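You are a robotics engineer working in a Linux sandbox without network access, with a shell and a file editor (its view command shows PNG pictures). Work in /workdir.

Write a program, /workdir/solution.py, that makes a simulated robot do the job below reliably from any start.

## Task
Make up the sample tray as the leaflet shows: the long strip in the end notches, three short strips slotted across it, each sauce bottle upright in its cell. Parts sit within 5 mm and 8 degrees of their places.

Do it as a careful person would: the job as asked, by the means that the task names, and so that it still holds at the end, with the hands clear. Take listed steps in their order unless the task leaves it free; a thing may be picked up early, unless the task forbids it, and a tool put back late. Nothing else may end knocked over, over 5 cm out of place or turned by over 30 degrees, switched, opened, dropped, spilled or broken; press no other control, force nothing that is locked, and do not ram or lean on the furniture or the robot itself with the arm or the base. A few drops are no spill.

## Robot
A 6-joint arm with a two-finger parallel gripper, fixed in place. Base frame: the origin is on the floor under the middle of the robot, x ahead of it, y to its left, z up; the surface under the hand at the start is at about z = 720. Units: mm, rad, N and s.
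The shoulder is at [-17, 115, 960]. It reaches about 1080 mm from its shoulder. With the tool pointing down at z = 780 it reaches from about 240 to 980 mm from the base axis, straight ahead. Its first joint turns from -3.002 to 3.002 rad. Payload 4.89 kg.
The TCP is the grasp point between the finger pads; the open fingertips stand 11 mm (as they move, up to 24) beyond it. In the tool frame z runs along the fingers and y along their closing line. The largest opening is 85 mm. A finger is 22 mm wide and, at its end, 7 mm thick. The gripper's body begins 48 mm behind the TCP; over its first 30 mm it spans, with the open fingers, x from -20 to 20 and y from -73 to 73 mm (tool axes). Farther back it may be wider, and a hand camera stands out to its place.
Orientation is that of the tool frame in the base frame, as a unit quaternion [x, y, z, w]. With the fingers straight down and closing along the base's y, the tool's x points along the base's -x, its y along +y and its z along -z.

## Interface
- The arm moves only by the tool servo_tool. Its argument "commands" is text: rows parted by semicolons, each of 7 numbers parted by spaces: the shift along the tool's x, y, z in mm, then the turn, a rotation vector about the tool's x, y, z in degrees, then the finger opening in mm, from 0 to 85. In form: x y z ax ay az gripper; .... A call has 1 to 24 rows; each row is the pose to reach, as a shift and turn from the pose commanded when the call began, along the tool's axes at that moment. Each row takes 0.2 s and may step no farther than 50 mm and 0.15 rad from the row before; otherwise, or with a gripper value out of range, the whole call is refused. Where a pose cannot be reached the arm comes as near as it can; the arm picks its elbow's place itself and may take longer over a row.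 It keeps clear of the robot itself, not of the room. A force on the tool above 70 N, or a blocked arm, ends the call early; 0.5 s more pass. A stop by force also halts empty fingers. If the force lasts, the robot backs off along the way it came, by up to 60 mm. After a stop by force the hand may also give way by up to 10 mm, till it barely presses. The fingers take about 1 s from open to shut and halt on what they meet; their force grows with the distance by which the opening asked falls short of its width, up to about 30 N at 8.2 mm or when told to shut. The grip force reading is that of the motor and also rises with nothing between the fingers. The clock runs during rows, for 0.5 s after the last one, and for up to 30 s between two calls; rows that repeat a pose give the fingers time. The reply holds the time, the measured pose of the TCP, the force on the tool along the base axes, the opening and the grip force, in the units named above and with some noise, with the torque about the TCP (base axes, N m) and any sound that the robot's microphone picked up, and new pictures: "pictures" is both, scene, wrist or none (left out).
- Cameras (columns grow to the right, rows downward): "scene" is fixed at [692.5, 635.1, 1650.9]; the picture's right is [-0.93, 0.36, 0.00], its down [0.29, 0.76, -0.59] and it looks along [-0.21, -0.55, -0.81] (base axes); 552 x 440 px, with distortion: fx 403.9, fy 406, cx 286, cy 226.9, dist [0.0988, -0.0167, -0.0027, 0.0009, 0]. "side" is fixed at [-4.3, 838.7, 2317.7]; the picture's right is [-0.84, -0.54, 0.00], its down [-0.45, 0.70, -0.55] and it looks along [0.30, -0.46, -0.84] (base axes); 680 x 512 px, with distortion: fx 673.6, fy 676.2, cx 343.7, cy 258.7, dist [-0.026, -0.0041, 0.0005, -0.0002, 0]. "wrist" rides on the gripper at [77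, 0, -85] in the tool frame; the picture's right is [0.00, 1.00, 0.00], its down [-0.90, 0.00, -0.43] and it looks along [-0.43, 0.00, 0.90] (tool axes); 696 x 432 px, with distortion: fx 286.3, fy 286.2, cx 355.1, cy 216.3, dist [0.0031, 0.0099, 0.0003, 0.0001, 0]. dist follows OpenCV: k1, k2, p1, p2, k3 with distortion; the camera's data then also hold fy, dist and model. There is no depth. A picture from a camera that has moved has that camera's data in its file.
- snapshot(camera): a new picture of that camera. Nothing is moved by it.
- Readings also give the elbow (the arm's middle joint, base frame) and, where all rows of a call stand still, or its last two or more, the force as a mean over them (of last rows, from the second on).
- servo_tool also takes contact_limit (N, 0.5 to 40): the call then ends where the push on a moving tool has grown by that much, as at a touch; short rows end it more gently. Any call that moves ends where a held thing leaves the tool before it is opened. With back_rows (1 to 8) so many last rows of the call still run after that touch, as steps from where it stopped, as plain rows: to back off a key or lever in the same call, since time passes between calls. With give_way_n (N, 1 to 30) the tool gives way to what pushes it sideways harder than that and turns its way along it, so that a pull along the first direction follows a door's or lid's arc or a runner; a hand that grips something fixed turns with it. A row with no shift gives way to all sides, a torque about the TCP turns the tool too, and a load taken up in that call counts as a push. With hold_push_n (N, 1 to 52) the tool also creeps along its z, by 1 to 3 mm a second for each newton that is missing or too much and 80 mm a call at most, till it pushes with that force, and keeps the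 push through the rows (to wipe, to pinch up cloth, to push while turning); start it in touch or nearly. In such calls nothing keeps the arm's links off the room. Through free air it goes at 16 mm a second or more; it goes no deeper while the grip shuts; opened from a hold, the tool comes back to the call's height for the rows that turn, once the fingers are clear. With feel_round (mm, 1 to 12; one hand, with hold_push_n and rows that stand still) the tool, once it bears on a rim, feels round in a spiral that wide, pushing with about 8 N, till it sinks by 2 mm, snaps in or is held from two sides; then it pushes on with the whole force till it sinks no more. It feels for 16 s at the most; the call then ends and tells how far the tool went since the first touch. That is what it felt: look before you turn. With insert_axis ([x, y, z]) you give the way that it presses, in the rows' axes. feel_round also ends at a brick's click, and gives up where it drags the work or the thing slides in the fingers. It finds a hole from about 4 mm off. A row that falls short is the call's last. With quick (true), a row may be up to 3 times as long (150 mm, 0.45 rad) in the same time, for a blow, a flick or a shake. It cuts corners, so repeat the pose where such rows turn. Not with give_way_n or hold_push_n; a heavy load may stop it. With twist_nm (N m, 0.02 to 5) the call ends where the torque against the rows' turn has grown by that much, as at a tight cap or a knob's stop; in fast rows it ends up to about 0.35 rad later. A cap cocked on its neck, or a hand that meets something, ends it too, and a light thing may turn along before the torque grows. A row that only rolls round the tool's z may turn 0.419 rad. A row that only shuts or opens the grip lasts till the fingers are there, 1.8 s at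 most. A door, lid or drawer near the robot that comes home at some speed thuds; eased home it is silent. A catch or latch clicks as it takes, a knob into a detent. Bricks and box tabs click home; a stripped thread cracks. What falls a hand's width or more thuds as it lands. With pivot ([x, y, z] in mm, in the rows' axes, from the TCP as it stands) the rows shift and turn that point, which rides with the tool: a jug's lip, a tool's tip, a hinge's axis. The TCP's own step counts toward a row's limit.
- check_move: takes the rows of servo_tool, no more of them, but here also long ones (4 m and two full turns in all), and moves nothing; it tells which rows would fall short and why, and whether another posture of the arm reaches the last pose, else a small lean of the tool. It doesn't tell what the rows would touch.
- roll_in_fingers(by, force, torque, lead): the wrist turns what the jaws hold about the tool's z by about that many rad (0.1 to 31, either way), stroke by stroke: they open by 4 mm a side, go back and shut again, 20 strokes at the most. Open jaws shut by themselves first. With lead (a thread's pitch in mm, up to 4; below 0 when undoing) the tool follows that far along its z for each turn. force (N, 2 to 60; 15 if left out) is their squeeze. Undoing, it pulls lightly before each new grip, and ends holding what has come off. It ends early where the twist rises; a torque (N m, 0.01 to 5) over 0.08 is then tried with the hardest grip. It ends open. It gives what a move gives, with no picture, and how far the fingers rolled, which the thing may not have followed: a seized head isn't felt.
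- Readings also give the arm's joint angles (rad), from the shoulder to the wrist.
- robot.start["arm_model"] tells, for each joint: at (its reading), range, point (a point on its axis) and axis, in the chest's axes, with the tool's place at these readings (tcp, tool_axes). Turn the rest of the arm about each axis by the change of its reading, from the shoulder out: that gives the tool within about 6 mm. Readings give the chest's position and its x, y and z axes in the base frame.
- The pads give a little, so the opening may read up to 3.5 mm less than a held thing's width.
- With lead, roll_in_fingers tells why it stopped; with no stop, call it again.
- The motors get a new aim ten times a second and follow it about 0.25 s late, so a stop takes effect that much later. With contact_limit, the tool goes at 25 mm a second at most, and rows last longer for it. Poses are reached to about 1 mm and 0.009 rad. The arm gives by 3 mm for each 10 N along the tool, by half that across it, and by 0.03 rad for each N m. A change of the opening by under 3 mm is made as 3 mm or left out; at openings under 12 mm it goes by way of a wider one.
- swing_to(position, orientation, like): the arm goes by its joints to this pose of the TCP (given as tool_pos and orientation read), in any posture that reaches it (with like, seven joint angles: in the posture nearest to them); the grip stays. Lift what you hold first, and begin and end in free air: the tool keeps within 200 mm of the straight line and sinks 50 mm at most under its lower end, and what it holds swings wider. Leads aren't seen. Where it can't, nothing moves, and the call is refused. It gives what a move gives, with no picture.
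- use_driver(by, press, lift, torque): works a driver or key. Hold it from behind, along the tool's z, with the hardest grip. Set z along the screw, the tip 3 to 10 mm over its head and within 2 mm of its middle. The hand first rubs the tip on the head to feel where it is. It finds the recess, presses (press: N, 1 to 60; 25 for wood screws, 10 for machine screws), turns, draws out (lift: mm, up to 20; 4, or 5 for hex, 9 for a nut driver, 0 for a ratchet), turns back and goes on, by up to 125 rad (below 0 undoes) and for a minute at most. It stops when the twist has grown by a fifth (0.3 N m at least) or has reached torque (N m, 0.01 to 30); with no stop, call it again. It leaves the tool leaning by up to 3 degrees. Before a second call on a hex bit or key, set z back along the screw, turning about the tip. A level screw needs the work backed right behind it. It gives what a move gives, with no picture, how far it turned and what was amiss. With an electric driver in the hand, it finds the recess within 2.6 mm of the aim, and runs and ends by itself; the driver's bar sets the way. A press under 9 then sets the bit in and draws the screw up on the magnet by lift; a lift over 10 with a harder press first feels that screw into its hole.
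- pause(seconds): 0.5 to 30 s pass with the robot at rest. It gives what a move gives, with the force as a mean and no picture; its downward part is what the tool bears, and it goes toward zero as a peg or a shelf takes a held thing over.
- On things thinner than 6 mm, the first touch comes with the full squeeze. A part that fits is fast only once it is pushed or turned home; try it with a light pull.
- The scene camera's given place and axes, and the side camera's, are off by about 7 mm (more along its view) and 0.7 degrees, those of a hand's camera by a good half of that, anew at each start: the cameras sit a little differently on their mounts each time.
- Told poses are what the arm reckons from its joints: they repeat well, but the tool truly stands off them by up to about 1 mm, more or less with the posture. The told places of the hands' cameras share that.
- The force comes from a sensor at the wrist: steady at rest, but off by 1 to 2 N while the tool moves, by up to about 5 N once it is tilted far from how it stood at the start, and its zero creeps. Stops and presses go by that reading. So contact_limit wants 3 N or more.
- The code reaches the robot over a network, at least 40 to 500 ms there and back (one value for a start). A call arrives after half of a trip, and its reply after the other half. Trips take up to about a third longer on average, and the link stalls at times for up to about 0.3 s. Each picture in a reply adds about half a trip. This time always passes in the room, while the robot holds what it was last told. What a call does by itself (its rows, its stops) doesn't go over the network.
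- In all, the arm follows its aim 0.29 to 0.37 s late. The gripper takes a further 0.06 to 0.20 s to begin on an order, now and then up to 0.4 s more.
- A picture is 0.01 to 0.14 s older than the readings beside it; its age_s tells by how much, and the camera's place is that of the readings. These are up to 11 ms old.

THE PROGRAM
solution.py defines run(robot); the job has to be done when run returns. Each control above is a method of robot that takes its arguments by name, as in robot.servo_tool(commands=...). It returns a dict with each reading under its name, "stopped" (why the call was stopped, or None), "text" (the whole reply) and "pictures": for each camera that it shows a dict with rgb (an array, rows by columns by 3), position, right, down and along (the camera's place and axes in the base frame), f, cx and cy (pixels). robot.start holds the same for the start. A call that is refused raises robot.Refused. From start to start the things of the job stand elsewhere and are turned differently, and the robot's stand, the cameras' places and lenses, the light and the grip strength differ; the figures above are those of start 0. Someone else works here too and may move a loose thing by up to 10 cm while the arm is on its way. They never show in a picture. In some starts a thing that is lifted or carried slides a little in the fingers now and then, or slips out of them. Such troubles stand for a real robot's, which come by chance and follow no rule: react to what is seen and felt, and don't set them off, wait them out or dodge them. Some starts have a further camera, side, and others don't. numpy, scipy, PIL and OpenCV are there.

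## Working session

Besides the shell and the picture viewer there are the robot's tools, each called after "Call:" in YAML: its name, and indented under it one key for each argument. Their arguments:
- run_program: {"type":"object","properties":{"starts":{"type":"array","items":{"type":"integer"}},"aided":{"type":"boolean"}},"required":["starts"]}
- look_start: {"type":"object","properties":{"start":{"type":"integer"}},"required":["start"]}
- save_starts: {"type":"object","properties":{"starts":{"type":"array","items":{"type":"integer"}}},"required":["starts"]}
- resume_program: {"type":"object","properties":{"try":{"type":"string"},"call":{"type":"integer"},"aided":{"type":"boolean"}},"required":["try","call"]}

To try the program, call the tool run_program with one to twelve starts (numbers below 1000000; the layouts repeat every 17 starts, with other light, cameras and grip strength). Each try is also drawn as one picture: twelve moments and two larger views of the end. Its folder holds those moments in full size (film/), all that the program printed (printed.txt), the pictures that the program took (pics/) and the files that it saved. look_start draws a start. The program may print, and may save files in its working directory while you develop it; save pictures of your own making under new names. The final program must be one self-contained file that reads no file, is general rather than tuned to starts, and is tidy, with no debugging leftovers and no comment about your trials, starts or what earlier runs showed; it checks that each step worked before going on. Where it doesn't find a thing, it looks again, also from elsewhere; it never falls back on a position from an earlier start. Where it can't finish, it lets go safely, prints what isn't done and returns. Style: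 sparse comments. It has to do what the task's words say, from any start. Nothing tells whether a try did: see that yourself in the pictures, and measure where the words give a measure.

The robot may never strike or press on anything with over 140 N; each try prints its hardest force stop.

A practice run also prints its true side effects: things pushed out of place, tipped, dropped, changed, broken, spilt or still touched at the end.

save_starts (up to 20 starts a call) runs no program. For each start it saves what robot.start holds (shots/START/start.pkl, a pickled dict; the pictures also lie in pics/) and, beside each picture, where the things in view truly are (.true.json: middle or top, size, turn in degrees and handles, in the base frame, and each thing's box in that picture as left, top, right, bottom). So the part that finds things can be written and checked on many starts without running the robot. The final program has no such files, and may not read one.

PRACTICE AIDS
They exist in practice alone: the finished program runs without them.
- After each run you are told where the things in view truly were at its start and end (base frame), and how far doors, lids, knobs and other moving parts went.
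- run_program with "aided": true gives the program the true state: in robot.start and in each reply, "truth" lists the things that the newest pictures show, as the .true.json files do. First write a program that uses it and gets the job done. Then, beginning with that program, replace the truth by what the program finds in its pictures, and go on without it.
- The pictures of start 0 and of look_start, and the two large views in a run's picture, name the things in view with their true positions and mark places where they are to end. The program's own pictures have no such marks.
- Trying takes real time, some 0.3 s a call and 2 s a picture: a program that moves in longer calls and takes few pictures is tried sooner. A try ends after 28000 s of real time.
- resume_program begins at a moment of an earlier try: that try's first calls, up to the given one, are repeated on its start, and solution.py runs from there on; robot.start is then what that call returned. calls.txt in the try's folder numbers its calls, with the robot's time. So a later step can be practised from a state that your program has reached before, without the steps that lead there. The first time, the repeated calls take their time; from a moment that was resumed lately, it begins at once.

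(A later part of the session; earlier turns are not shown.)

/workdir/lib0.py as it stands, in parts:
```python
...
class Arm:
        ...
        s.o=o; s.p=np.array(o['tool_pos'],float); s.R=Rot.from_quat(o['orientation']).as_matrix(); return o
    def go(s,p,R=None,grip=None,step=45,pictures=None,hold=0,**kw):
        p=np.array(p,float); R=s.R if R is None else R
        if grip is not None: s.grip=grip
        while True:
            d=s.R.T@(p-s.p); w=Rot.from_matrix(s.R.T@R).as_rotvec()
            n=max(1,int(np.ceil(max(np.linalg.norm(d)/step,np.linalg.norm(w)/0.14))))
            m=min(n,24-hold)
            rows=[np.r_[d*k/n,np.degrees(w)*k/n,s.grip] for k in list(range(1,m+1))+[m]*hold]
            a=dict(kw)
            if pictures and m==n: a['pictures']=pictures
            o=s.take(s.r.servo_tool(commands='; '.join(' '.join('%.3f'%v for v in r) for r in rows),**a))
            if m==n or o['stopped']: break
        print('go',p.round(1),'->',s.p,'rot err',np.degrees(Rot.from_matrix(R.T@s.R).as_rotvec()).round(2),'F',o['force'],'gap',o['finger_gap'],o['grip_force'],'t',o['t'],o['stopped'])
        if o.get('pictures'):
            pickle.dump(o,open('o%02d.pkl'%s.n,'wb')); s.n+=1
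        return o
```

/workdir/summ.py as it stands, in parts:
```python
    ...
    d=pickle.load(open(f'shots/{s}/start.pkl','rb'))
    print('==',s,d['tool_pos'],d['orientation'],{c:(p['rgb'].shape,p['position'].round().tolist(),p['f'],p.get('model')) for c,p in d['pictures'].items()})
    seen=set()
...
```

View /workdir/pics/m.png

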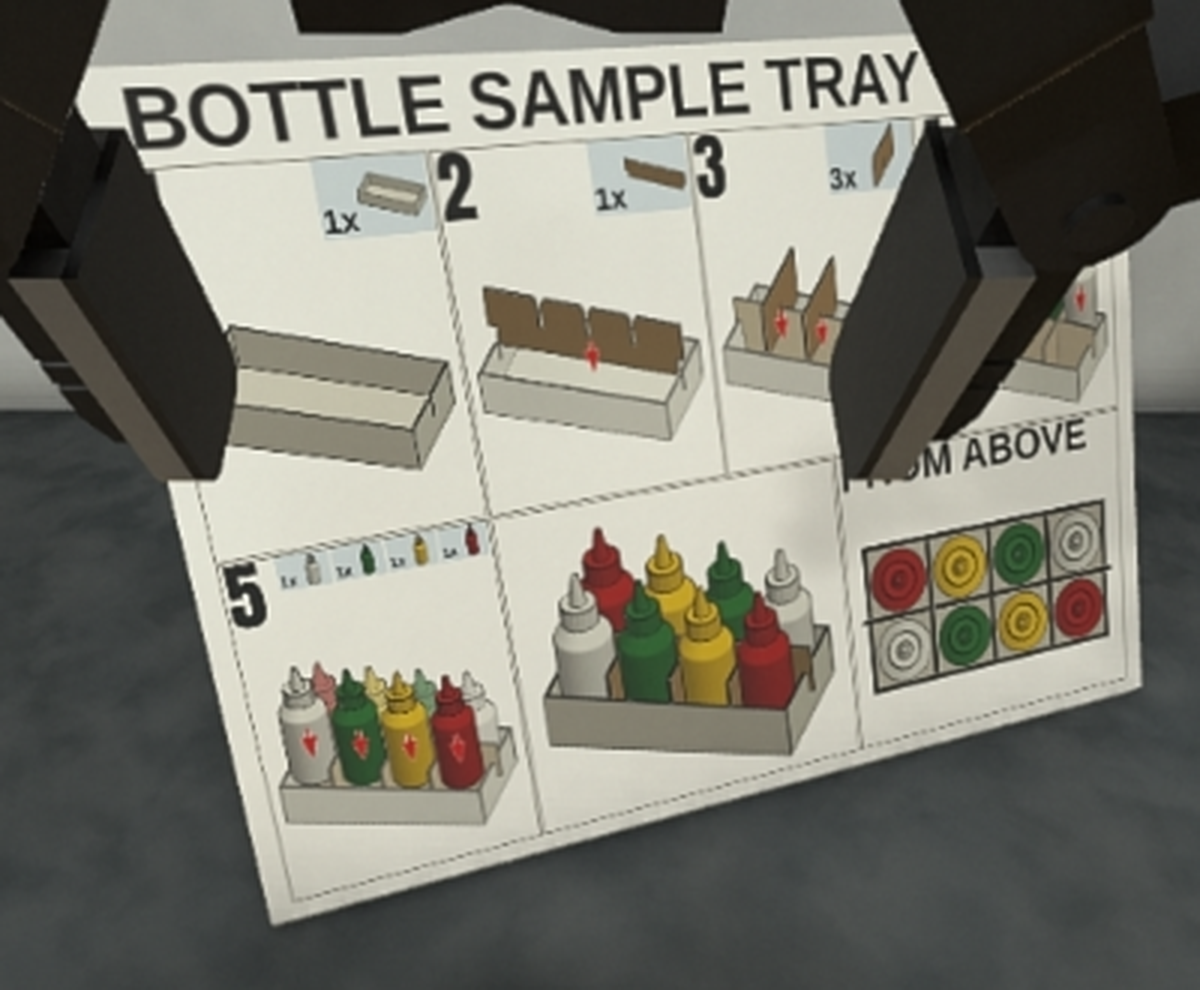

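View /workdir/pics/m2.png

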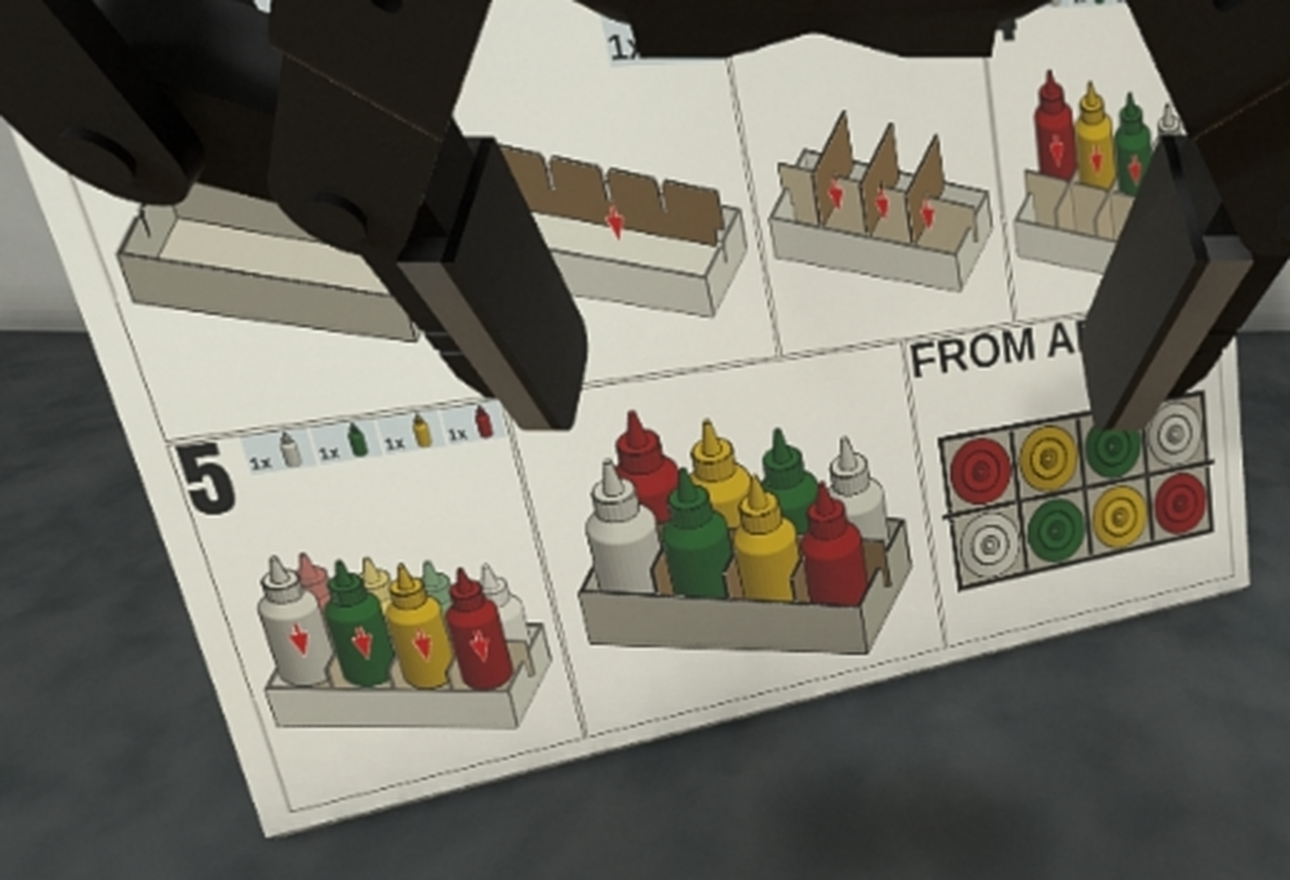

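```bash
cd /workdir; cat > vis0.py <<'E'
import numpy as np, cv2, pickle
from scipy.spatial.transform import Rotation as Rot
class Cam:
    def __init__(s,p):
        s.rgb=p['rgb']; s.C=np.array(p['position'],float)
        M=np.array([p['right'],p['down'],p['along']],float); u,_,v=np.linalg.svd(M); s.M=u@v
        s.f=p['f']; s.fy=p.get('fy',s.f); s.cx=p['cx']; s.cy=p['cy']; s.d=np.array(p.get('dist',[0]*5),float)
    def proj(s,P):
        q=(np.asarray(P,float)-s.C)@s.M.T; z=np.maximum(q[...,2],1e-3); x=q[...,0]/z; y=q[...,1]/z
        k1,k2,p1,p2,k3=s.d; r=np.minimum(x*x+y*y,3); g=1+r*(k1+r*(k2+r*k3))
        return np.stack([s.f*(x*g+2*p1*x*y+p2*(r+2*x*x))+s.cx, s.fy*(y*g+p1*(r+2*y*y)+2*p2*x*y)+s.cy],-1)
    def plane(s,o,u,v,ur,vr,res):
        a=np.arange(ur[0],ur[1],res); b=np.arange(vr[0],vr[1],res); A,B=np.meshgrid(a,b)
        P=np.array(o,float)+A[...,None]*np.array(u,float)+B[...,None]*np.array(v,float)
        m=s.proj(P).astype(np.float32)
        return cv2.remap(s.rgb,m[...,0],m[...,1],cv2.INTER_CUBIC)
def grid(im,ur,vr,res,step=10):
    im=im.copy()
    for a in range(int(np.ceil(ur[0]/step))*step,int(ur[1]),step):
        x=int(round((a-ur[0])/res)); im[::4,min(x,im.shape[1]-1)]=(0,255,255); cv2.putText(im,str(a),(x+2,12),0,0.4,(255,255,255),1)
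    for b in range(int(np.ceil(vr[0]/step))*step,int(vr[1]),step):
        y=int(round((b-vr[0])/res)); im[min(y,im.shape[0]-1),::4]=(0,255,255); cv2.putText(im,str(b),(2,y-2),0,0.4,(255,255,255),1)
    return im
def save(n,im): cv2.imwrite(n,im[...,::-1])
def load(run,i,c='wrist'): return Cam(pickle.load(open(f'{run}/o{i:02d}.pkl','rb'))['pictures'][c])
E
python3 -c "
from vis0 import *
r='runs/003_start2'
c=load(r,6); A=grid(c.plane([665,315.5,734],[1,0,0],[0,0,-1],(-110,110),(-70,10),0.16),(-110,110),(-70,10),0.16)
c=load(r,4); B=grid(c.plane([700,82+92.5,732],[1,0,0],[0,0,-1],(-110,110),(-50,10),0.16),(-110,110),(-50,10),0.16)
c=load(r,3); C=grid(c.plane([700,82,774],[0,1,0],[1,0,0],(-110,110),(-60,60),0.16),(-110,110),(-60,60),0.16)
save('pics/m.png',np.vstack([A,B,C]))
import pickle
ims=[]
for s in range(17):
    d=pickle.load(open(f'shots/{s}/start.pkl','rb'))
    import json
    t=[t for t in json.load(open(f'shots/{s}/pics/000_scene.true.json'))['things'] if t['name'].startswith('long')][0]
    a=np.radians(t['yaw']); ex=np.array([np.cos(a),np.sin(a),0]); ey=np.array([-np.sin(a),np.cos(a),0])
    o=np.array(t['centre'])+35*ex-235*ey; o[2]=732
    im=Cam(d['pictures']['scene']).plane(o,-ey,-ex,(-450,650),(-600,250),2.7)
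    ims.append(im)
ims+= [ims[0]*0]*3
save('pics/m2.png',np.vstack([np.hstack(ims[4*i:4*i+4]) for i in range(5)]))
"
```

```text
(no output)
```

View /workdir/pics/m.png

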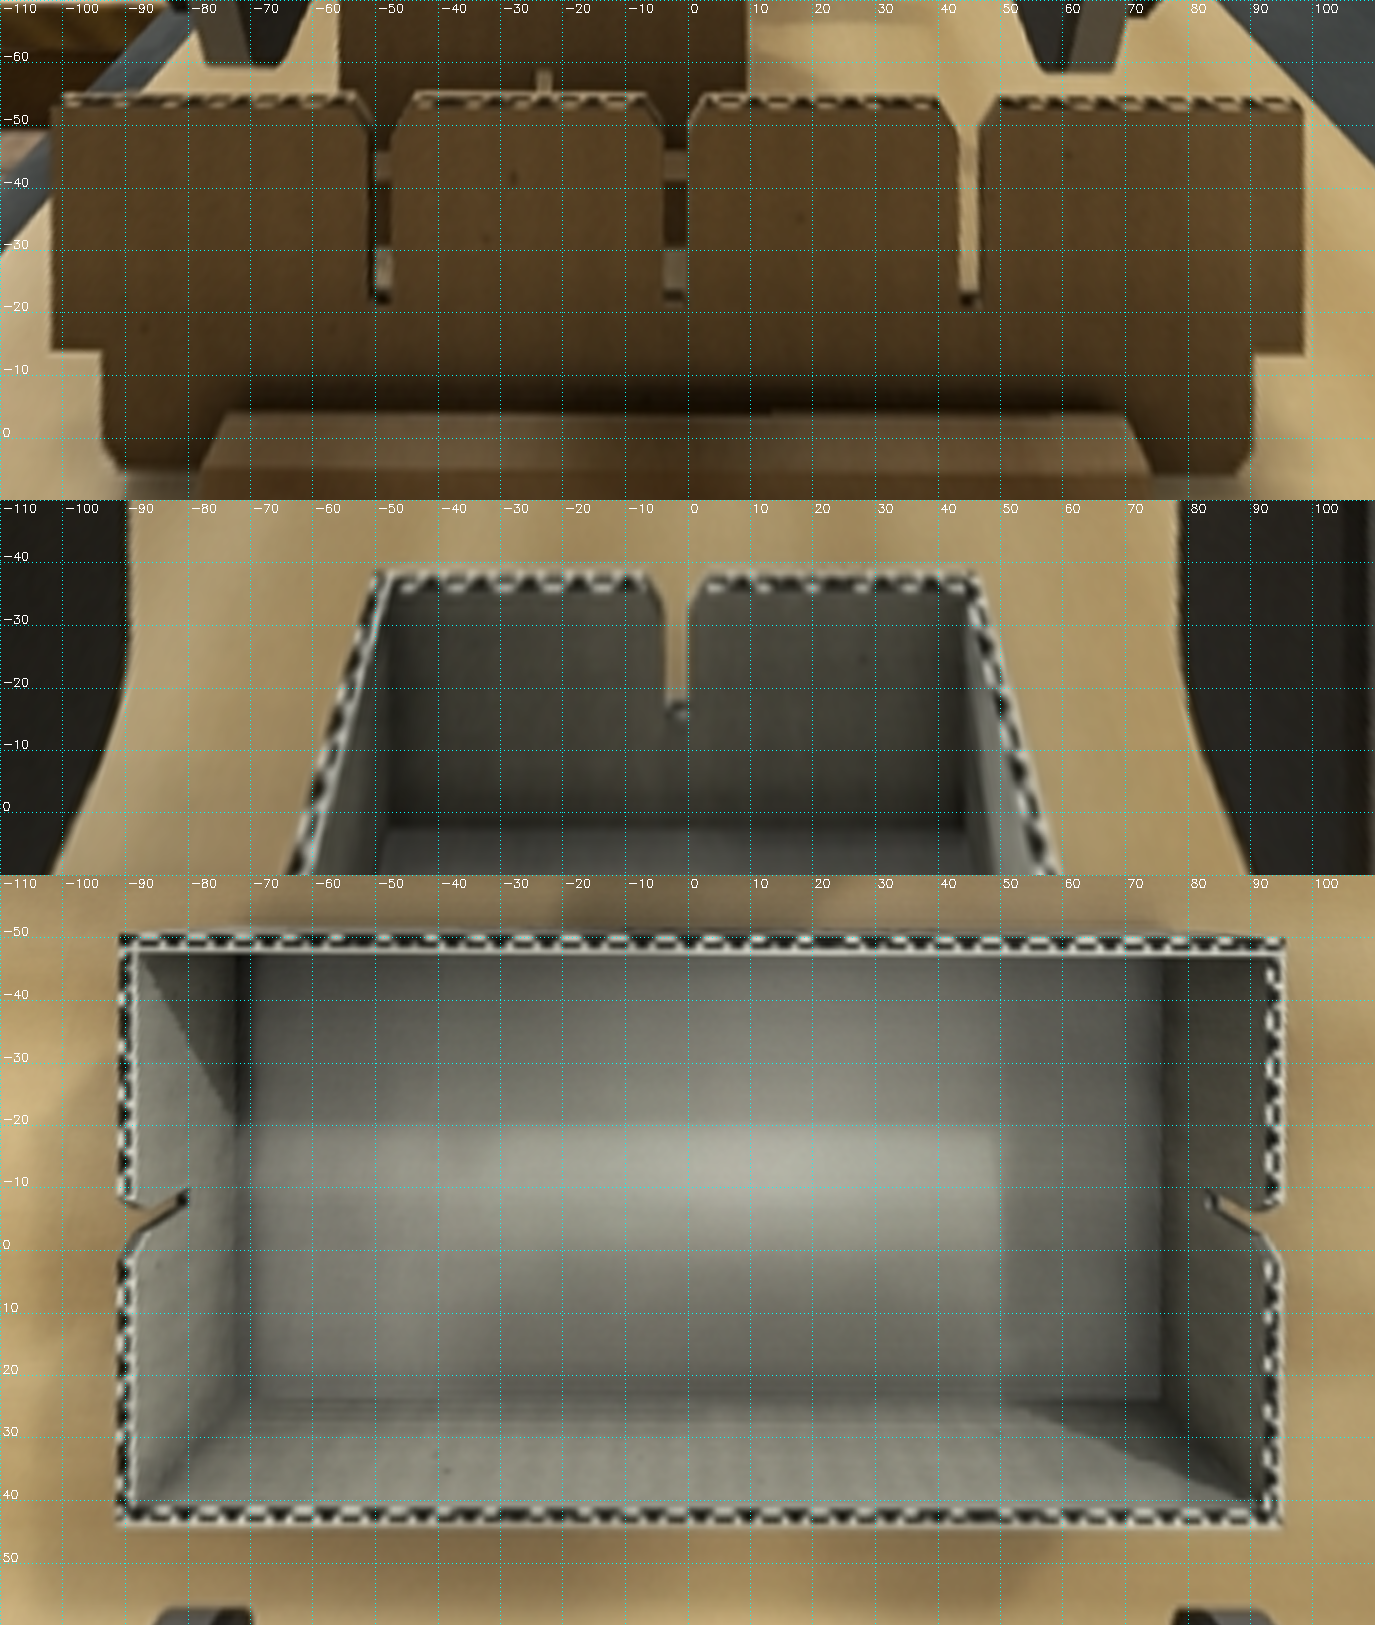

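View /workdir/pics/m2.png

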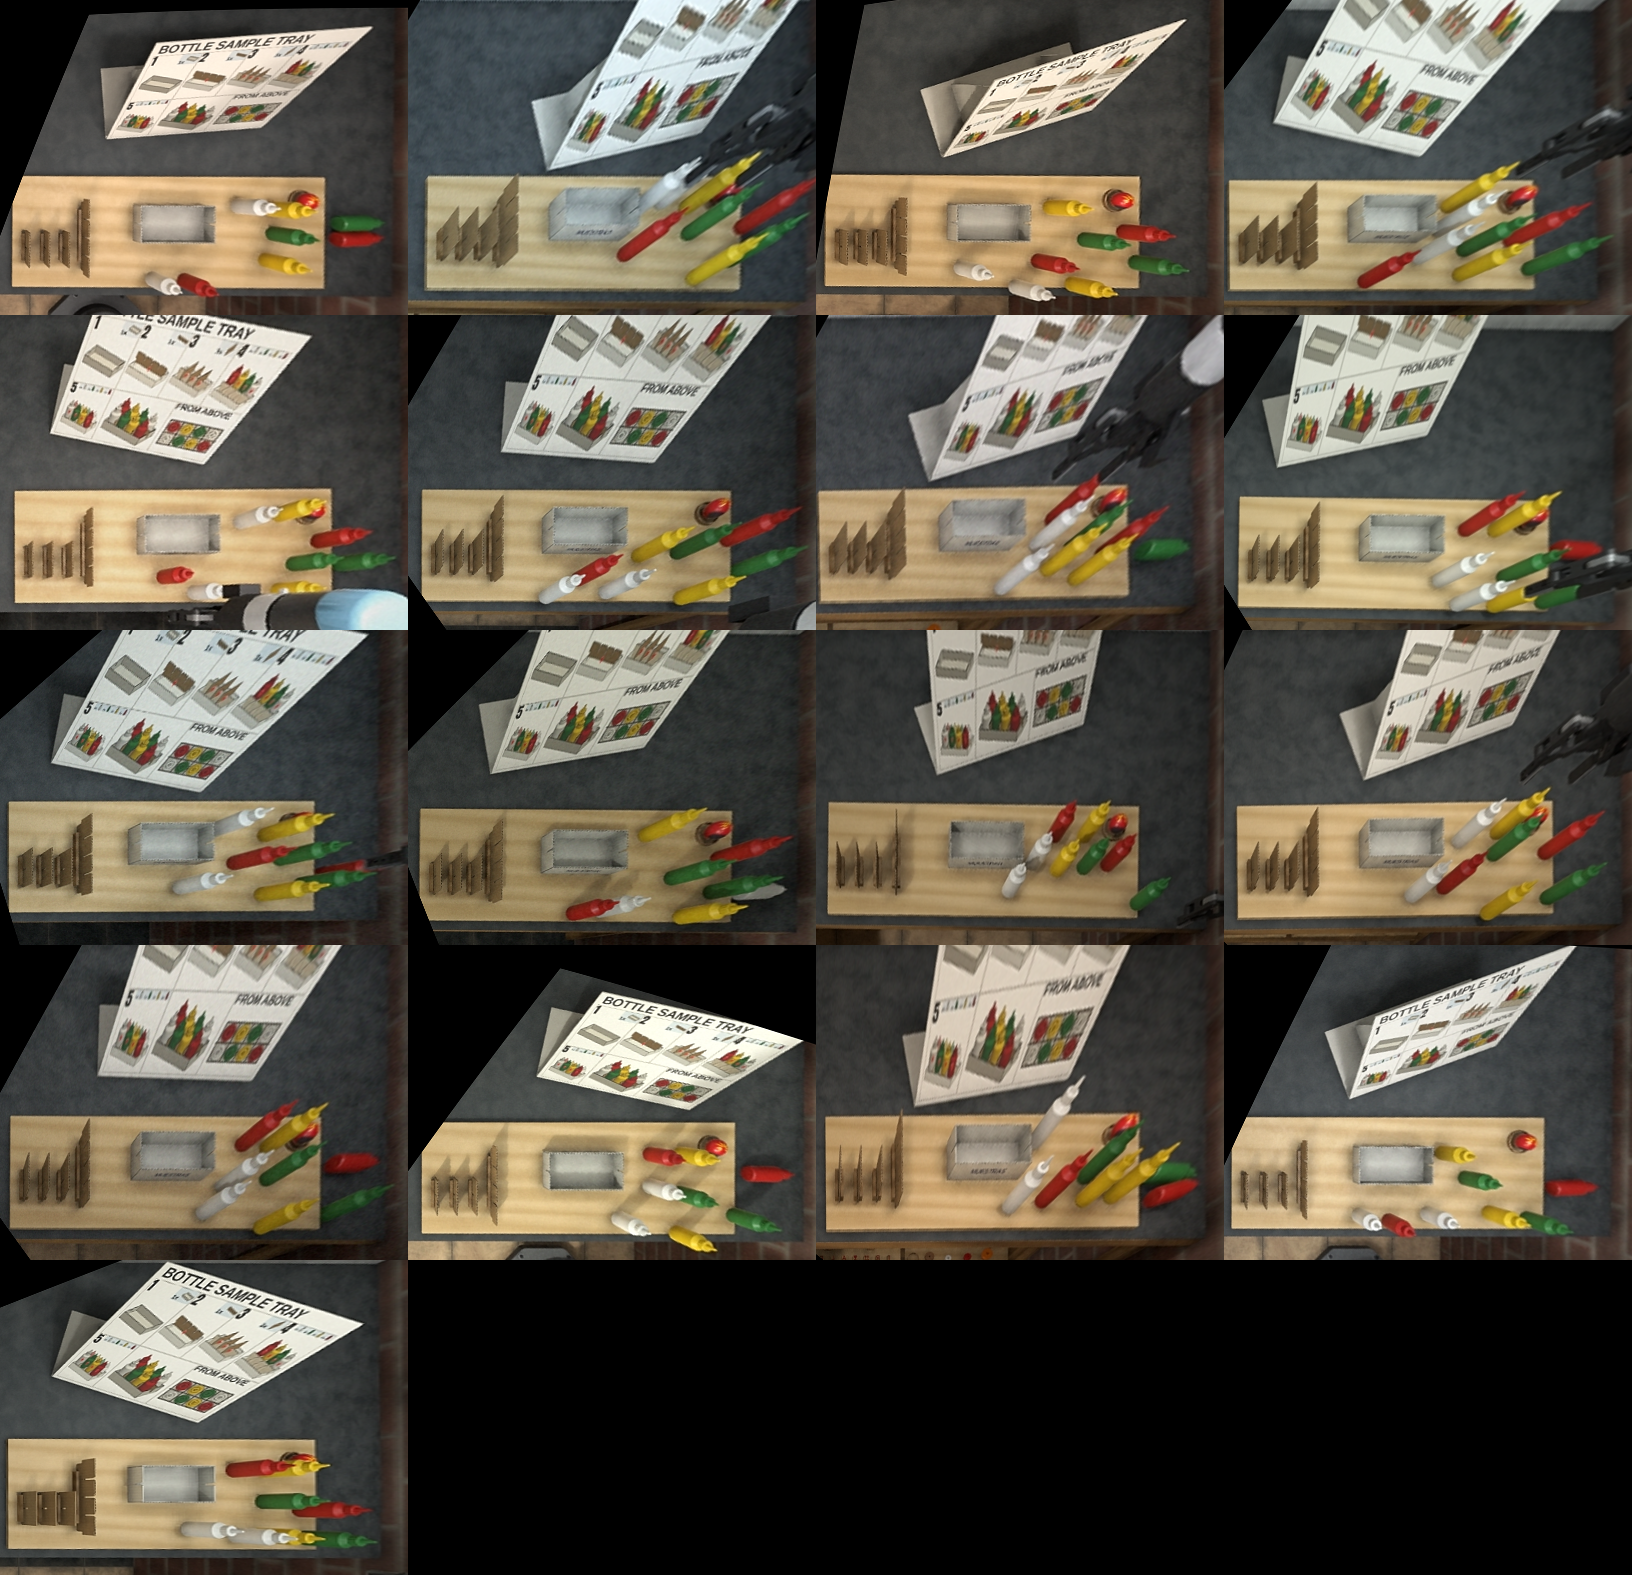

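```bash
cd /workdir; cat > lib1.py <<'E'
import numpy as np, cv2, pickle
from scipy.spatial.transform import Rotation as Rot, Slerp
def Rz(a): return Rot.from_euler('z',a,degrees=True).as_matrix()
def Ry(a): return Rot.from_euler('y',a,degrees=True).as_matrix()
def Rx(a): return Rot.from_euler('x',a,degrees=True).as_matrix()
DOWN=np.diag([-1.,1,-1])
class Arm:
    def __init__(s,robot):
        s.r=robot; s.take(robot.start); s.grip=85; s.n=0; s.cp=s.p; s.cR=s.R
    def take(s,o):
        s.o=o; s.p=np.array(o['tool_pos'],float); s.R=Rot.from_quat(o['orientation']).as_matrix(); return o
    def log(s,tag):
        o=s.o
        print(tag,s.cp.round(1),'err',(s.p-s.cp).round(1),np.degrees(Rot.from_matrix(s.R@s.cR.T).as_rotvec()).round(2),'F',o['force'],o['torque'],'gap',o['finger_gap'],o['grip_force'],'t',o['t'],o['stopped'] or '', 'pic %d'%s.n if o.get('pictures') else '')
        if o.get('pictures'):
            pickle.dump(o,open('o%02d.pkl'%s.n,'wb')); s.n+=1
    def go(s,p=None,R=None,grip=None,step=45,pictures=None,hold=0,**kw):
        p=s.cp if p is None else np.array(p,float); R=s.cR if R is None else R
        if grip is not None: s.grip=grip
        while True:
            d=s.cR.T@(p-s.cp); w=Rot.from_matrix(s.cR.T@R).as_rotvec()
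            n=max(1,int(np.ceil(max(np.linalg.norm(d)/step,np.linalg.norm(w)/0.14))))
            m=min(n,24-hold)
            rows=[np.r_[d*k/n,np.degrees(w)*k/n,s.grip] for k in list(range(1,m+1))+[m]*hold]
            a=dict(kw)
            if pictures and m==n: a['pictures']=pictures
            o=s.take(s.r.servo_tool(commands='; '.join(' '.join('%.3f'%v for v in r) for r in rows),**a))
            s.cp=s.cp+s.cR@d*m/n; s.cR=s.cR@Rot.from_rotvec(w*m/n).as_matrix()
            if m==n or o['stopped']: break
        s.log('go')
        if o['stopped']: s.cp=s.p; s.cR=s.R; print(o['text'])
        return o
E
cat lib1.py > solution.py; cat >> solution.py <<'E'
def tr(a,n):
    print('   ',[(t['name'][:6],t['centre'],t['yaw'],t['tilt']) for t in a.o['truth'] if any(k in t['name'] for k in n)])
def run(robot):
    a=Arm(robot)
    print(type(robot.start['truth']),robot.start['truth'][:1] if isinstance(robot.start['truth'],list) else robot.start['truth'].keys())
    a.go([700,82,1000],DOWN); a.go(); a.go(hold=4)
    a.go([700,82,900],DOWN); a.go(); a.go(hold=4,pictures='wrist')
    a.go(R=Rz(90)@DOWN); a.go(pictures='wrist')
    a.go(R=DOWN); a.go(R=Rz(-90)@DOWN); a.go(pictures='wrist')
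    a.go([750,82,900],Ry(25)@DOWN);a.go(pictures='wrist')
    a.go([620,82,920],Ry(-20)@DOWN);a.go(pictures='wrist')
    a.go([665,317,900],DOWN,grip=24); a.go()
    a.go([665,317,830]); a.go(pictures='wrist')
    for d in (0.3,0.3,0.3,-0.3,-0.3,-0.3): a.go(a.cp+[d,d,d])
    a.go([665,317,796],step=10); a.go(grip=0); a.go(hold=3,pictures='both')
    a.go([665,317,830],step=10); a.go([665,317,900],pictures='both'); tr(a,['long'])
    a.go([700,82,900],Rz(90)@DOWN); a.go([700,82,845]); a.go(pictures='both'); tr(a,['long','tray'])
    for z in (830,820,810,800,797,795,793):
        a.go([700,82,z],step=3,contact_limit=5)
    a.go(pictures='both'); tr(a,['long','tray'])
    a.go(grip=20); a.go([700,82,900],pictures='both'); tr(a,['long','tray'])
    for k in range(3):
        y=367+50*k; Y=82+47*(k-1)
        a.go([635+20,y,900],DOWN,grip=20); a.go([655,y,830]); a.go(pictures='wrist')
        a.go([655,y,796],step=10); a.go(grip=0); a.go(hold=3,pictures='wrist')
        a.go([655,y,830],step=10); a.go([655,y,900]); a.go([720,Y,900]); a.go([720,Y,862]);a.go(pictures='both'); tr(a,['strip','tray'])
        for z in (850,835,820,810,800,797,795,793):
            a.go([720,Y,z],step=3,contact_limit=5)
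        a.go(grip=16); a.go([720,Y,900],pictures='both'); tr(a,['strip','tray'])
E
```

```text
(no output)
```

Call:
run_program:
  starts: [2]
  aided: true

```text
start 2: the program ran to its end; ended at 184 s after 106 calls; force stops 0; side effects: none; picture: runs/004_start2/film.png
truly, at the start (base frame, mm): long divider strip middle [665.0, 317.0, 763.0], turned 0.0 degrees; short divider strip middle [635.0, 367.0, 763.0], turned 0.0 degrees; short divider strip middle [635.0, 417.0, 763.0], turned 0.0 degrees; short divider strip middle [635.0, 467.0, 763.0], turned 0.0 degrees; red sauce bottle middle [597.0, -65.0, 794.0], turned -179.0 degrees; yellow sauce bottle middle [537.0, -156.0, 794.0], turned 0.0 degrees; green sauce bottle middle [595.0, -325.0, 794.0], turned 166.0 degrees; white sauce bottle middle [528.0, -6.0, 794.0], turned 2.0 degrees; red sauce bottle middle [677.0, -292.0, 794.0], turned -143.0 degrees; yellow sauce bottle middle [741.0, -96.0, 794.0], turned 80.0 degrees; green sauce bottle middle [655.0, -188.0, 794.0], turned -90.0 degrees; white sauce bottle middle [578.0, 141.0, 794.0], turned 16.0 degrees; bottle work board middle [675.0, 82.0, 733.0], turned -90.0 degrees; white sample tray middle [700.0, 82.0, 753.0], turned -90.0 degrees
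truly, at the end (base frame, mm): long divider strip middle [700.0, 82.0, 765.0], turned 90.0 degrees; short divider strip middle [700.0, 35.0, 765.0], turned 0.0 degrees; short divider strip middle [700.0, 82.0, 765.0], turned 0.0 degrees; short divider strip middle [700.0, 129.0, 765.0], turned 0.0 degrees; red sauce bottle middle [597.0, -65.0, 794.0], turned -179.0 degrees; yellow sauce bottle middle [537.0, -156.0, 794.0], turned 0.0 degrees; green sauce bottle middle [595.0, -325.0, 794.0], turned 166.0 degrees; white sauce bottle middle [528.0, -6.0, 794.0], turned 2.0 degrees; red sauce bottle middle [677.0, -292.0, 794.0], turned -143.0 degrees; yellow sauce bottle middle [741.0, -96.0, 794.0], turned 80.0 degrees; green sauce bottle middle [655.0, -188.0, 794.0], turned -90.0 degrees; white sauce bottle middle [578.0, 141.0, 794.0], turned 16.0 degrees; white sample tray middle [700.0, 82.0, 753.0], turned -90.0 degrees; bottle work board middle [675.0, 82.0, 733.0], turned -90.0 degrees; sample tray leaflet middle [1029.0, 17.0, 853.0], turned -72.0 degrees; rubber ball middle [760.0, -268.0, 754.0], turned -90.0 degrees
truly, parts that move: lid left corner tab turns from 85 (shut) to 0 (open) degrees: -0 at the start, -0 to -0 on the way, -0 at the end; lid left corner tab turns from 85 (shut) to 0 (open) degrees: -0 at the start, -0 to -0 on the way, -0 at the end
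 796.] err [ 0.1 -0.2 -1.1] [-0.23 -0.11 -0.  ] F [0.0, 0.4, 0.3] [-0.04, -0.03, 0.03] gap 2.9 22.5 t 159.1  pic 20
go [655. 467. 830.] err [ 0.1  0.  -1.3] [-0.23 -0.11 -0.  ] F [0.0, 0.1, -0.3] [0.0, -0.01, 0.0] gap 2.9 23.2 t 161.0  
go [655. 467. 900.] err [-0.4  0.1 -0.8] [-0.23 -0.23  0.  ] F [-0.3, 0.2, -0.2] [-0.02, -0.07, -0.01] gap 2.9 22.9 t 162.3  
go [720. 129. 900.] err [-0.4 -0.4 -0.1] [-0.11 -0.23  0.  ] F [-0.5, 0.5, 0.0] [-0.07, -0.09, 0.01] gap 2.9 23.6 t 164.9  
go [720. 129. 862.] err [0.  0.1 0.3] [-0.23 -0.23  0.  ] F [-0.1, -0.3, 0.8] [0.04, -0.03, 0.03] gap 2.9 22.9 t 166.1  
go [720. 129. 862.] err [-0.2  0.1  0.2] [-0.23 -0.23  0.  ] F [-0.4, -0.1, 0.8] [0.02, -0.08, 0.03] gap 2.9 23.3 t 167.2  pic 21
    [('long d', [700.0, 82.0, 765.0], 90.0, 0), ('short ', [700.0, 35.0, 765.0], 0.0, 0), ('short ', [700.0, 82.0, 765.0], 0.0, 0), ('short ', [700.0, 129.0, 830.0], 0.0, 0), ('white ', [700.0, 82.0, 753.0], -90.0, 0), ('sample', [1029.0, 17.0, 853.0], -72.0, 0)]
go [720. 129. 850.] err [-0.5  0.  -0.4] [-0.23 -0.23  0.  ] F [-0.1, 0.3, 0.6] [-0.05, -0.03, 0.03] gap 2.9 22.7 t 169.2  
go [720. 129. 835.] err [-0.6  0.3  0. ] [-0.23 -0.23  0.  ] F [-0.2, 0.2, 0.7] [-0.01, -0.06, 0.03] gap 2.9 23.3 t 171.2  
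go [720. 129. 820.] err [-0.6  0.1 -0.1] [-0.23 -0.23  0.  ] F [0.3, 0.3, 0.6] [-0.03, 0.02, 0.01] gap 2.9 22.9 t 173.1  
go [720. 129. 810.] err [-0.4  0.1 -0.5] [-0.23 -0.23  0.  ] F [0.1, 0.3, 1.0] [-0.05, 0.01, 0.01] gap 2.9 22.9 t 174.8  
go [720. 129. 800.] err [-0.3 -0.1 -0.5] [-0.23 -0.23  0.  ] F [-0.3, 0.5, 0.5] [-0.04, -0.07, 0.01] gap 2.9 23.1 t 176.5  
go [720. 129. 797.] err [-0.3  0.1  0. ] [-0.23 -0.23  0.  ] F [-0.2, 0.6, 0.7] [-0.08, -0.04, 0.02] gap 2.9 22.8 t 177.7  
go [720. 129. 795.] err [-0.2  0.   1.9] [-0.23 -0.11 -0.  ] F [-0.7, 0.6, 4.6] [-0.06, 0.03, 0.02] gap 2.9 22.6 t 178.8  
go [720. 129. 793.] err [0.1 0.  3.9] [-0.23 -0.11 -0.  ] F [-1.6, 0.6, 8.8] [-0.07, 0.11, 0.01] gap 2.9 22.8 t 179.9  
go [720. 129. 793.] err [0.2 0.  4. ] [-0.23 -0.23  0.  ] F [-0.1, 0.6, 0.3] [-0.08, -0.04, 0.02] gap 15.9 0.0 t 181.9  
go [720. 129. 900.] err [-0.6 -0.1  0.1] [-0.23 -0.23  0.  ] F [-0.3, 0.7, -0.1] [-0.11, -0.05, 0.0] gap 15.9 0.1 t 183.4  pic 22
    [('long d', [700.0, 82.0, 765.0], 90.0, 0), ('short ', [700.0, 35.0, 765.0], 0.0, 0), ('short ', [700.0, 82.0, 765.0], 0.0, 0), ('short ', [700.0, 129.0, 765.0], 0.0, 0), ('white ', [700.0, 82.0, 753.0], -90.0, 0), ('sample', [1029.0, 17.0, 853.0], -72.0, 0)]
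```

```bash
cd /workdir; head -62 runs/004_start2/printed.txt | cut -c1-190; python3 -c "
from vis0 import *
r='runs/004_start2'
ims=[load(r,i).rgb for i in (5,6,8,9,11,12,13,14)]
save('pics/m.png',np.vstack([np.hstack(ims[2*i:2*i+2]) for i in range(4)]))
"
```

```text
<class 'list'> [{'name': 'long divider strip', 'centre': [665.0, 317.0, 763.0], 'size': [199.0, 3.0, 58.0], 'yaw': 0.0, 'tilt': 0, 'foot_top_z': [734.0, 792.0]}]
go [ 700.   82. 1000.] err [ 0.4  0.3 -0.1] [ 0.    0.   -0.11] F [-0.6, -0.1, -0.3] [0.02, -0.1, 0.0] gap 85.3 0.1 t 3.1  
go [ 700.   82. 1000.] err [ 0.4  0.3 -0.1] [ 0.    0.   -0.11] F [-1.0, 0.1, -0.2] [-0.01, -0.15, 0.0] gap 85.3 0.1 t 4.3  
go [ 700.   82. 1000.] err [ 0.4  0.3 -0.1] [ 0.    0.   -0.11] F [-0.9, 0.0, -0.2] [0.0, -0.13, 0.0] gap 85.3 0.1 t 6.2  
go [700.  82. 900.] err [-0.2  0.5  0.8] [ 0.    0.   -0.11] F [-0.3, 0.1, 0.6] [0.01, -0.06, 0.01] gap 85.3 0.0 t 8.7  
go [700.  82. 900.] err [ 0.5  0.2 -0.2] [ 0.    0.   -0.11] F [-0.4, 0.2, 0.6] [-0.01, -0.09, 0.0] gap 85.3 0.1 t 9.8  
go [700.  82. 900.] err [ 0.5  0.2 -0.2] [ 0.    0.   -0.11] F [-0.2, 0.1, 0.5] [0.01, -0.06, 0.0] gap 85.3 0.0 t 11.7  pic 0
go [700.  82. 900.] err [ 0.5  0.3 -0.3] [0.08 0.08 0.  ] F [-0.2, 0.4, 0.9] [-0.07, -0.04, 0.01] gap 85.3 0.0 t 15.2  
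go [700.  82. 900.] err [ 0.5  0.3 -0.2] [ 0.08  0.08 -0.08] F [-0.4, 0.6, 1.0] [-0.09, -0.07, 0.02] gap 85.3 0.0 t 16.3  pic 1
go [700.  82. 900.] err [ 0.4  0.3 -0.4] [ 0.11 -0.11 -0.11] F [-0.4, 0.2, 0.3] [-0.02, -0.07, 0.01] gap 85.3 0.0 t 19.8  
go [700.  82. 900.] err [ 0.4  0.2 -0.5] [-0.08  0.08 -0.  ] F [-0.3, 0.3, 0.5] [-0.03, -0.07, 0.02] gap 85.3 0.0 t 23.1  
go [700.  82. 900.] err [ 0.4  0.2 -0.4] [-0.08  0.08  0.08] F [-0.3, 0.2, 0.2] [-0.02, -0.07, 0.01] gap 85.3 0.1 t 24.3  pic 2
go [750.  82. 900.] err [0.4 0.7 0.5] [ 0.25 -0.04  0.06] F [-0.9, 0.4, 0.5] [-0.05, -0.17, 0.03] gap 85.3 0.0 t 27.8  
go [750.  82. 900.] err [0.5 0.5 0.5] [ 0.22 -0.04 -0.05] F [-1.2, 0.4, 0.8] [-0.05, -0.22, 0.03] gap 85.3 0.1 t 28.9  pic 3
go [620.  82. 920.] err [ 0.  -0.1 -0.1] [-0.13 -0.04  0.09] F [0.3, 0.0, -0.2] [-0.01, 0.03, 0.02] gap 85.3 0.0 t 31.1  
go [620.  82. 920.] err [ 0.2 -0.1 -0.1] [-0.15 -0.04  0.21] F [1.0, -0.2, 0.0] [0.01, 0.14, 0.02] gap 85.3 0.1 t 32.3  pic 4
go [665. 317. 900.] err [-0.1  0.9 -0.1] [-0.11 -0.11 -0.23] F [-0.5, -0.1, -0.2] [0.03, -0.09, 0.01] gap 23.5 0.0 t 34.7  
go [665. 317. 900.] err [0.  0.4 0.1] [ 0.   -0.11 -0.23] F [-0.8, 0.3, 0.0] [-0.03, -0.13, 0.01] gap 23.5 0.2 t 35.9  
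go [665. 317. 830.] err [0.2 0.2 0.1] [ 0.   -0.11 -0.23] F [-0.1, 0.4, 0.7] [-0.05, -0.03, 0.01] gap 23.5 0.1 t 37.2  
go [665. 317. 830.] err [0.3 0.2 0.1] [ 0.   -0.11 -0.23] F [-0.3, 0.3, 0.5] [-0.05, -0.06, 0.01] gap 23.5 0.0 t 38.4  pic 5
go [665.3 317.3 830.3] err [ 0.  -0.1 -0.2] [ 0.   -0.11 -0.23] F [-0.2, 0.5, 0.5] [-0.07, -0.04, 0.01] gap 23.5 0.1 t 39.6  
go [665.6 317.6 830.6] err [-0.2  0.8  0.4] [ 0.   -0.11 -0.23] F [-0.3, 0.2, 0.3] [-0.04, -0.06, 0.01] gap 23.5 0.1 t 40.9  
go [665.9 317.9 830.9] err [-0.5  0.5  0.1] [ 0.   -0.11 -0.23] F [0.0, -0.1, 0.6] [0.0, -0.02, 0.0] gap 23.5 0.0 t 42.0  
go [665.6 317.6 830.6] err [-0.2  0.8  0.4] [ 0.   -0.11 -0.23] F [0.0, 0.2, 0.3] [-0.04, -0.01, 0.01] gap 23.5 0.2 t 43.1  
go [665.3 317.3 830.3] err [-0.1  0.   0.8] [ 0.   -0.11 -0.23] F [0.0, -0.3, 0.3] [0.03, -0.01, 0.01] gap 23.5 0.1 t 44.2  
go [665. 317. 830.] err [0.3 0.3 0.1] [ 0.   -0.11 -0.23] F [0.4, 0.3, -0.1] [-0.05, 0.04, 0.0] gap 23.5 0.0 t 45.3  
go [665. 317. 796.] err [0.2 0.4 0. ] [ 0.   -0.11 -0.23] F [-0.3, 0.2, 0.4] [-0.03, -0.07, 0.0] gap 23.5 0.0 t 47.1  
go [665. 317. 796.] err [0.3 0.3 0.1] [ 0.   -0.11 -0.23] F [-0.4, 0.2, 0.7] [-0.05, -0.08, 0.0] gap 2.9 24.0 t 48.8  
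go [665. 317. 796.] err [0.3 0.3 0.1] [ 0.   -0.11 -0.11] F [-0.5, -0.1, 0.3] [-0.03, -0.1, 0.01] gap 2.9 23.6 t 50.6  pic 6
go [665. 317. 830.] err [0.1 0.3 0. ] [ 0.   -0.11 -0.23] F [0.0, 0.1, -0.5] [-0.01, 0.01, -0.01] gap 2.9 23.0 t 52.6  
go [665. 317. 900.] err [0.3 0.6 0.5] [ 0.   -0.11 -0.23] F [0.3, 0.5, 0.1] [-0.07, 0.03, 0.0] gap 2.9 22.8 t 53.9  pic 7
    [('long d', [665.0, 318.0, 867.0], 0.0, 0)]
go [700.  82. 900.] err [ 0.   0.3 -0.3] [-0.16 -0.   -0.16] F [-0.5, 0.7, 0.0] [-0.11, -0.07, -0.01] gap 2.9 23.4 t 57.5  
go [700.  82. 845.] err [0.2 0.4 0.4] [-0.16 -0.   -0.16] F [0.2, 0.1, 0.3] [0.0, 0.02, 0.02] gap 2.9 23.1 t 58.9  
go [700.  82. 845.] err [0.2 0.4 0.5] [-0.16 -0.   -0.16] F [-0.2, -0.1, 0.0] [0.02, -0.04, 0.02] gap 2.9 23.3 t 60.0  pic 8
    [('long d', [700.0, 83.0, 812.0], 90.0, 0), ('white ', [700.0, 82.0, 753.0], -90.0, 0), ('sample', [1029.0, 17.0, 853.0], -72.0, 0)]
go [700.  82. 830.] err [0.  0.6 0.4] [-0.16 -0.   -0.16] F [-0.3, 0.3, 0.2] [-0.03, -0.06, 0.01] gap 2.9 23.7 t 62.2  
go [700.  82. 820.] err [ 0.4  0.6 -0.1] [-0.16 -0.   -0.16] F [-0.2, -0.1, 0.6] [-0.01, -0.05, 0.01] gap 2.9 23.1 t 63.9  
go [700.  82. 810.] err [ 0.2  0.6 -0.2] [-0.16 -0.   -0.16] F [-0.1, 0.0, 0.3] [0.01, -0.02, -0.01] gap 2.9 23.4 t 65.6  
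go [700.  82. 800.] err [0.6 0.4 0.5] [-0.16 -0.   -0.16] F [0.1, 0.2, 0.4] [-0.03, 0.0, 0.01] gap 2.9 23.8 t 67.4  
go [700.  82. 797.] err [0.6 0.3 1.1] [ 0.08 -0.08 -0.16] F [-0.5, -0.2, 2.8] [0.09, -0.05, 0.01] gap 2.9 23.3 t 68.6  
go [700.  82. 795.] err [0.7 0.3 3.1] [ 0.08 -0.08 -0.16] F [-1.1, 0.0, 7.9] [0.09, 0.02, 0.01] gap 2.9 23.0 t 69.7  
go [700.  82. 793.] err [1.1 0.3 5. ] [ 0.08 -0.08 -0.16] F [-2.0, -0.1, 12.0] [0.11, 0.08, 0.01] gap 2.9 22.7 t 70.9  
go [700.  82. 793.] err [1.3 0.5 5.1] [ 0.08 -0.08 -0.16] F [-1.7, 0.1, 12.1] [0.08, 0.03, 0.0] gap 2.9 23.4 t 72.0  pic 9
    [('long d', [701.0, 83.0, 765.0], 90.0, 0), ('white ', [701.0, 82.0, 753.0], -90.0, 0), ('sample', [1029.0, 17.0, 853.0], -72.0, 0)]
go [700.  82. 793.] err [1.4 0.5 5.2] [ 0.08 -0.08 -0.16] F [0.1, 0.2, 0.4] [-0.03, 0.0, 0.01] gap 20.0 0.0 t 74.2  
go [700.  82. 900.] err [ 0.4  0.6 -0.2] [ 0.08 -0.08 -0.16] F [-0.1, 0.4, 0.2] [-0.06, -0.01, 0.0] gap 20.0 0.0 t 75.8  pic 10
    [('long d', [701.0, 83.0, 765.0], 90.0, 0), ('white ', [701.0, 82.0, 753.0], -90.0, 0), ('sample', [1029.0, 17.0, 853.0], -72.0, 0)]
go [655. 367. 900.] err [0.1 0.2 0.1] [ 0.11 -0.11 -0.  ] F [-0.2, -0.1, -0.1] [0.03, -0.06, 0.01] gap 20.0 0.0 t 79.3  
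go [655. 367. 830.] err [-0.2  0.5  0.9] [ 0.23 -0.11 -0.  ] F [0.1, 0.0, 0.3] [0.01, 0.0, 0.01] gap 20.0 0.1 t 80.7  
go [655. 367. 830.] err [-0.4  0.5  0.8] [ 0.23 -0.11 -0.  ] F [-0.3, 0.1, 0.4] [-0.01, -0.04, 0.02] gap 20.0 0.0 t 81.8  pic 11
go [655. 367. 796.] err [0.2 0.  0.1] [ 0.23 -0.11 -0.  ] F [-0.1, 0.2, 0.6] [-0.02, -0.03, 0.0] gap 20.0 0.0 t 83.8  
go [655. 367. 796.] err [0.1 0.  0.3] [ 0.23 -0.11 -0.  ] F [0.0, -0.2, 0.3] [0.01, -0.02, 0.0] gap 2.9 22.8 t 85.5  
go [655. 367. 796.] err [0.1 0.  0.3] [ 0.23 -0.11 -0.  ] F [0.2, 0.1, 0.4] [-0.06, 0.01, 0.0] gap 2.9 23.1 t 87.3  pic 12
go [655. 367. 830.] err [0.  0.2 0. ] [ 0.23 -0.11 -0.  ] F [-0.3, 0.6, -0.3] [-0.09, -0.07, 0.01] gap 2.9 23.3 t 89.1  
go [655. 367. 900.] err [0.1 0.2 0.6] [ 0.23 -0.23 -0.  ] F [0.0, 0.2, -0.3] [-0.02, -0.03, 0.0] gap 2.9 23.0 t 90.5  
go [720.  35. 900.] err [-0.1  0.5  0.1] [-0.11 -0.11  0.11] F [-0.4, 0.7, 0.2] [-0.1, -0.04, -0.01] gap 2.9 22.9 t 93.0  
go [720.  35. 862.] err [0.1 0.2 0.3] [-0.11 -0.11  0.11] F [-0.5, 0.6, 0.3] [-0.08, -0.1, 0.0] gap 2.9 22.9 t 94.1  
go [720.  35. 862.] err [0.2 0.2 0.3] [-0.11 -0.11  0.11] F [-0.4, 0.7, 0.5] [-0.09, -0.08, 0.0] gap 2.9 22.8 t 95.2  pic 13
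    [('long d', [701.0, 83.0, 765.0], 90.0, 0), ('short ', [700.0, 35.0, 829.0], 0.0, 0), ('short ', [635.0, 417.0, 763.0], 0.0, 0), ('short ', [635.0, 467.0, 763.0], 0.0, 0), ('white ', [70
go [720.  35. 850.] err [0.2 0.  0.1] [-0.11 -0.11  0.11] F [0.0, 0.0, 0.3] [-0.01, -0.01, 0.01] gap 2.9 22.7 t 97.3  
go [720.  35. 835.] err [ 0.4  0.2 -0.1] [-0.11 -0.11  0.11] F [0.0, 0.2, 0.7] [-0.02, 0.0, 0.01] gap 2.9 23.3 t 99.2  
```

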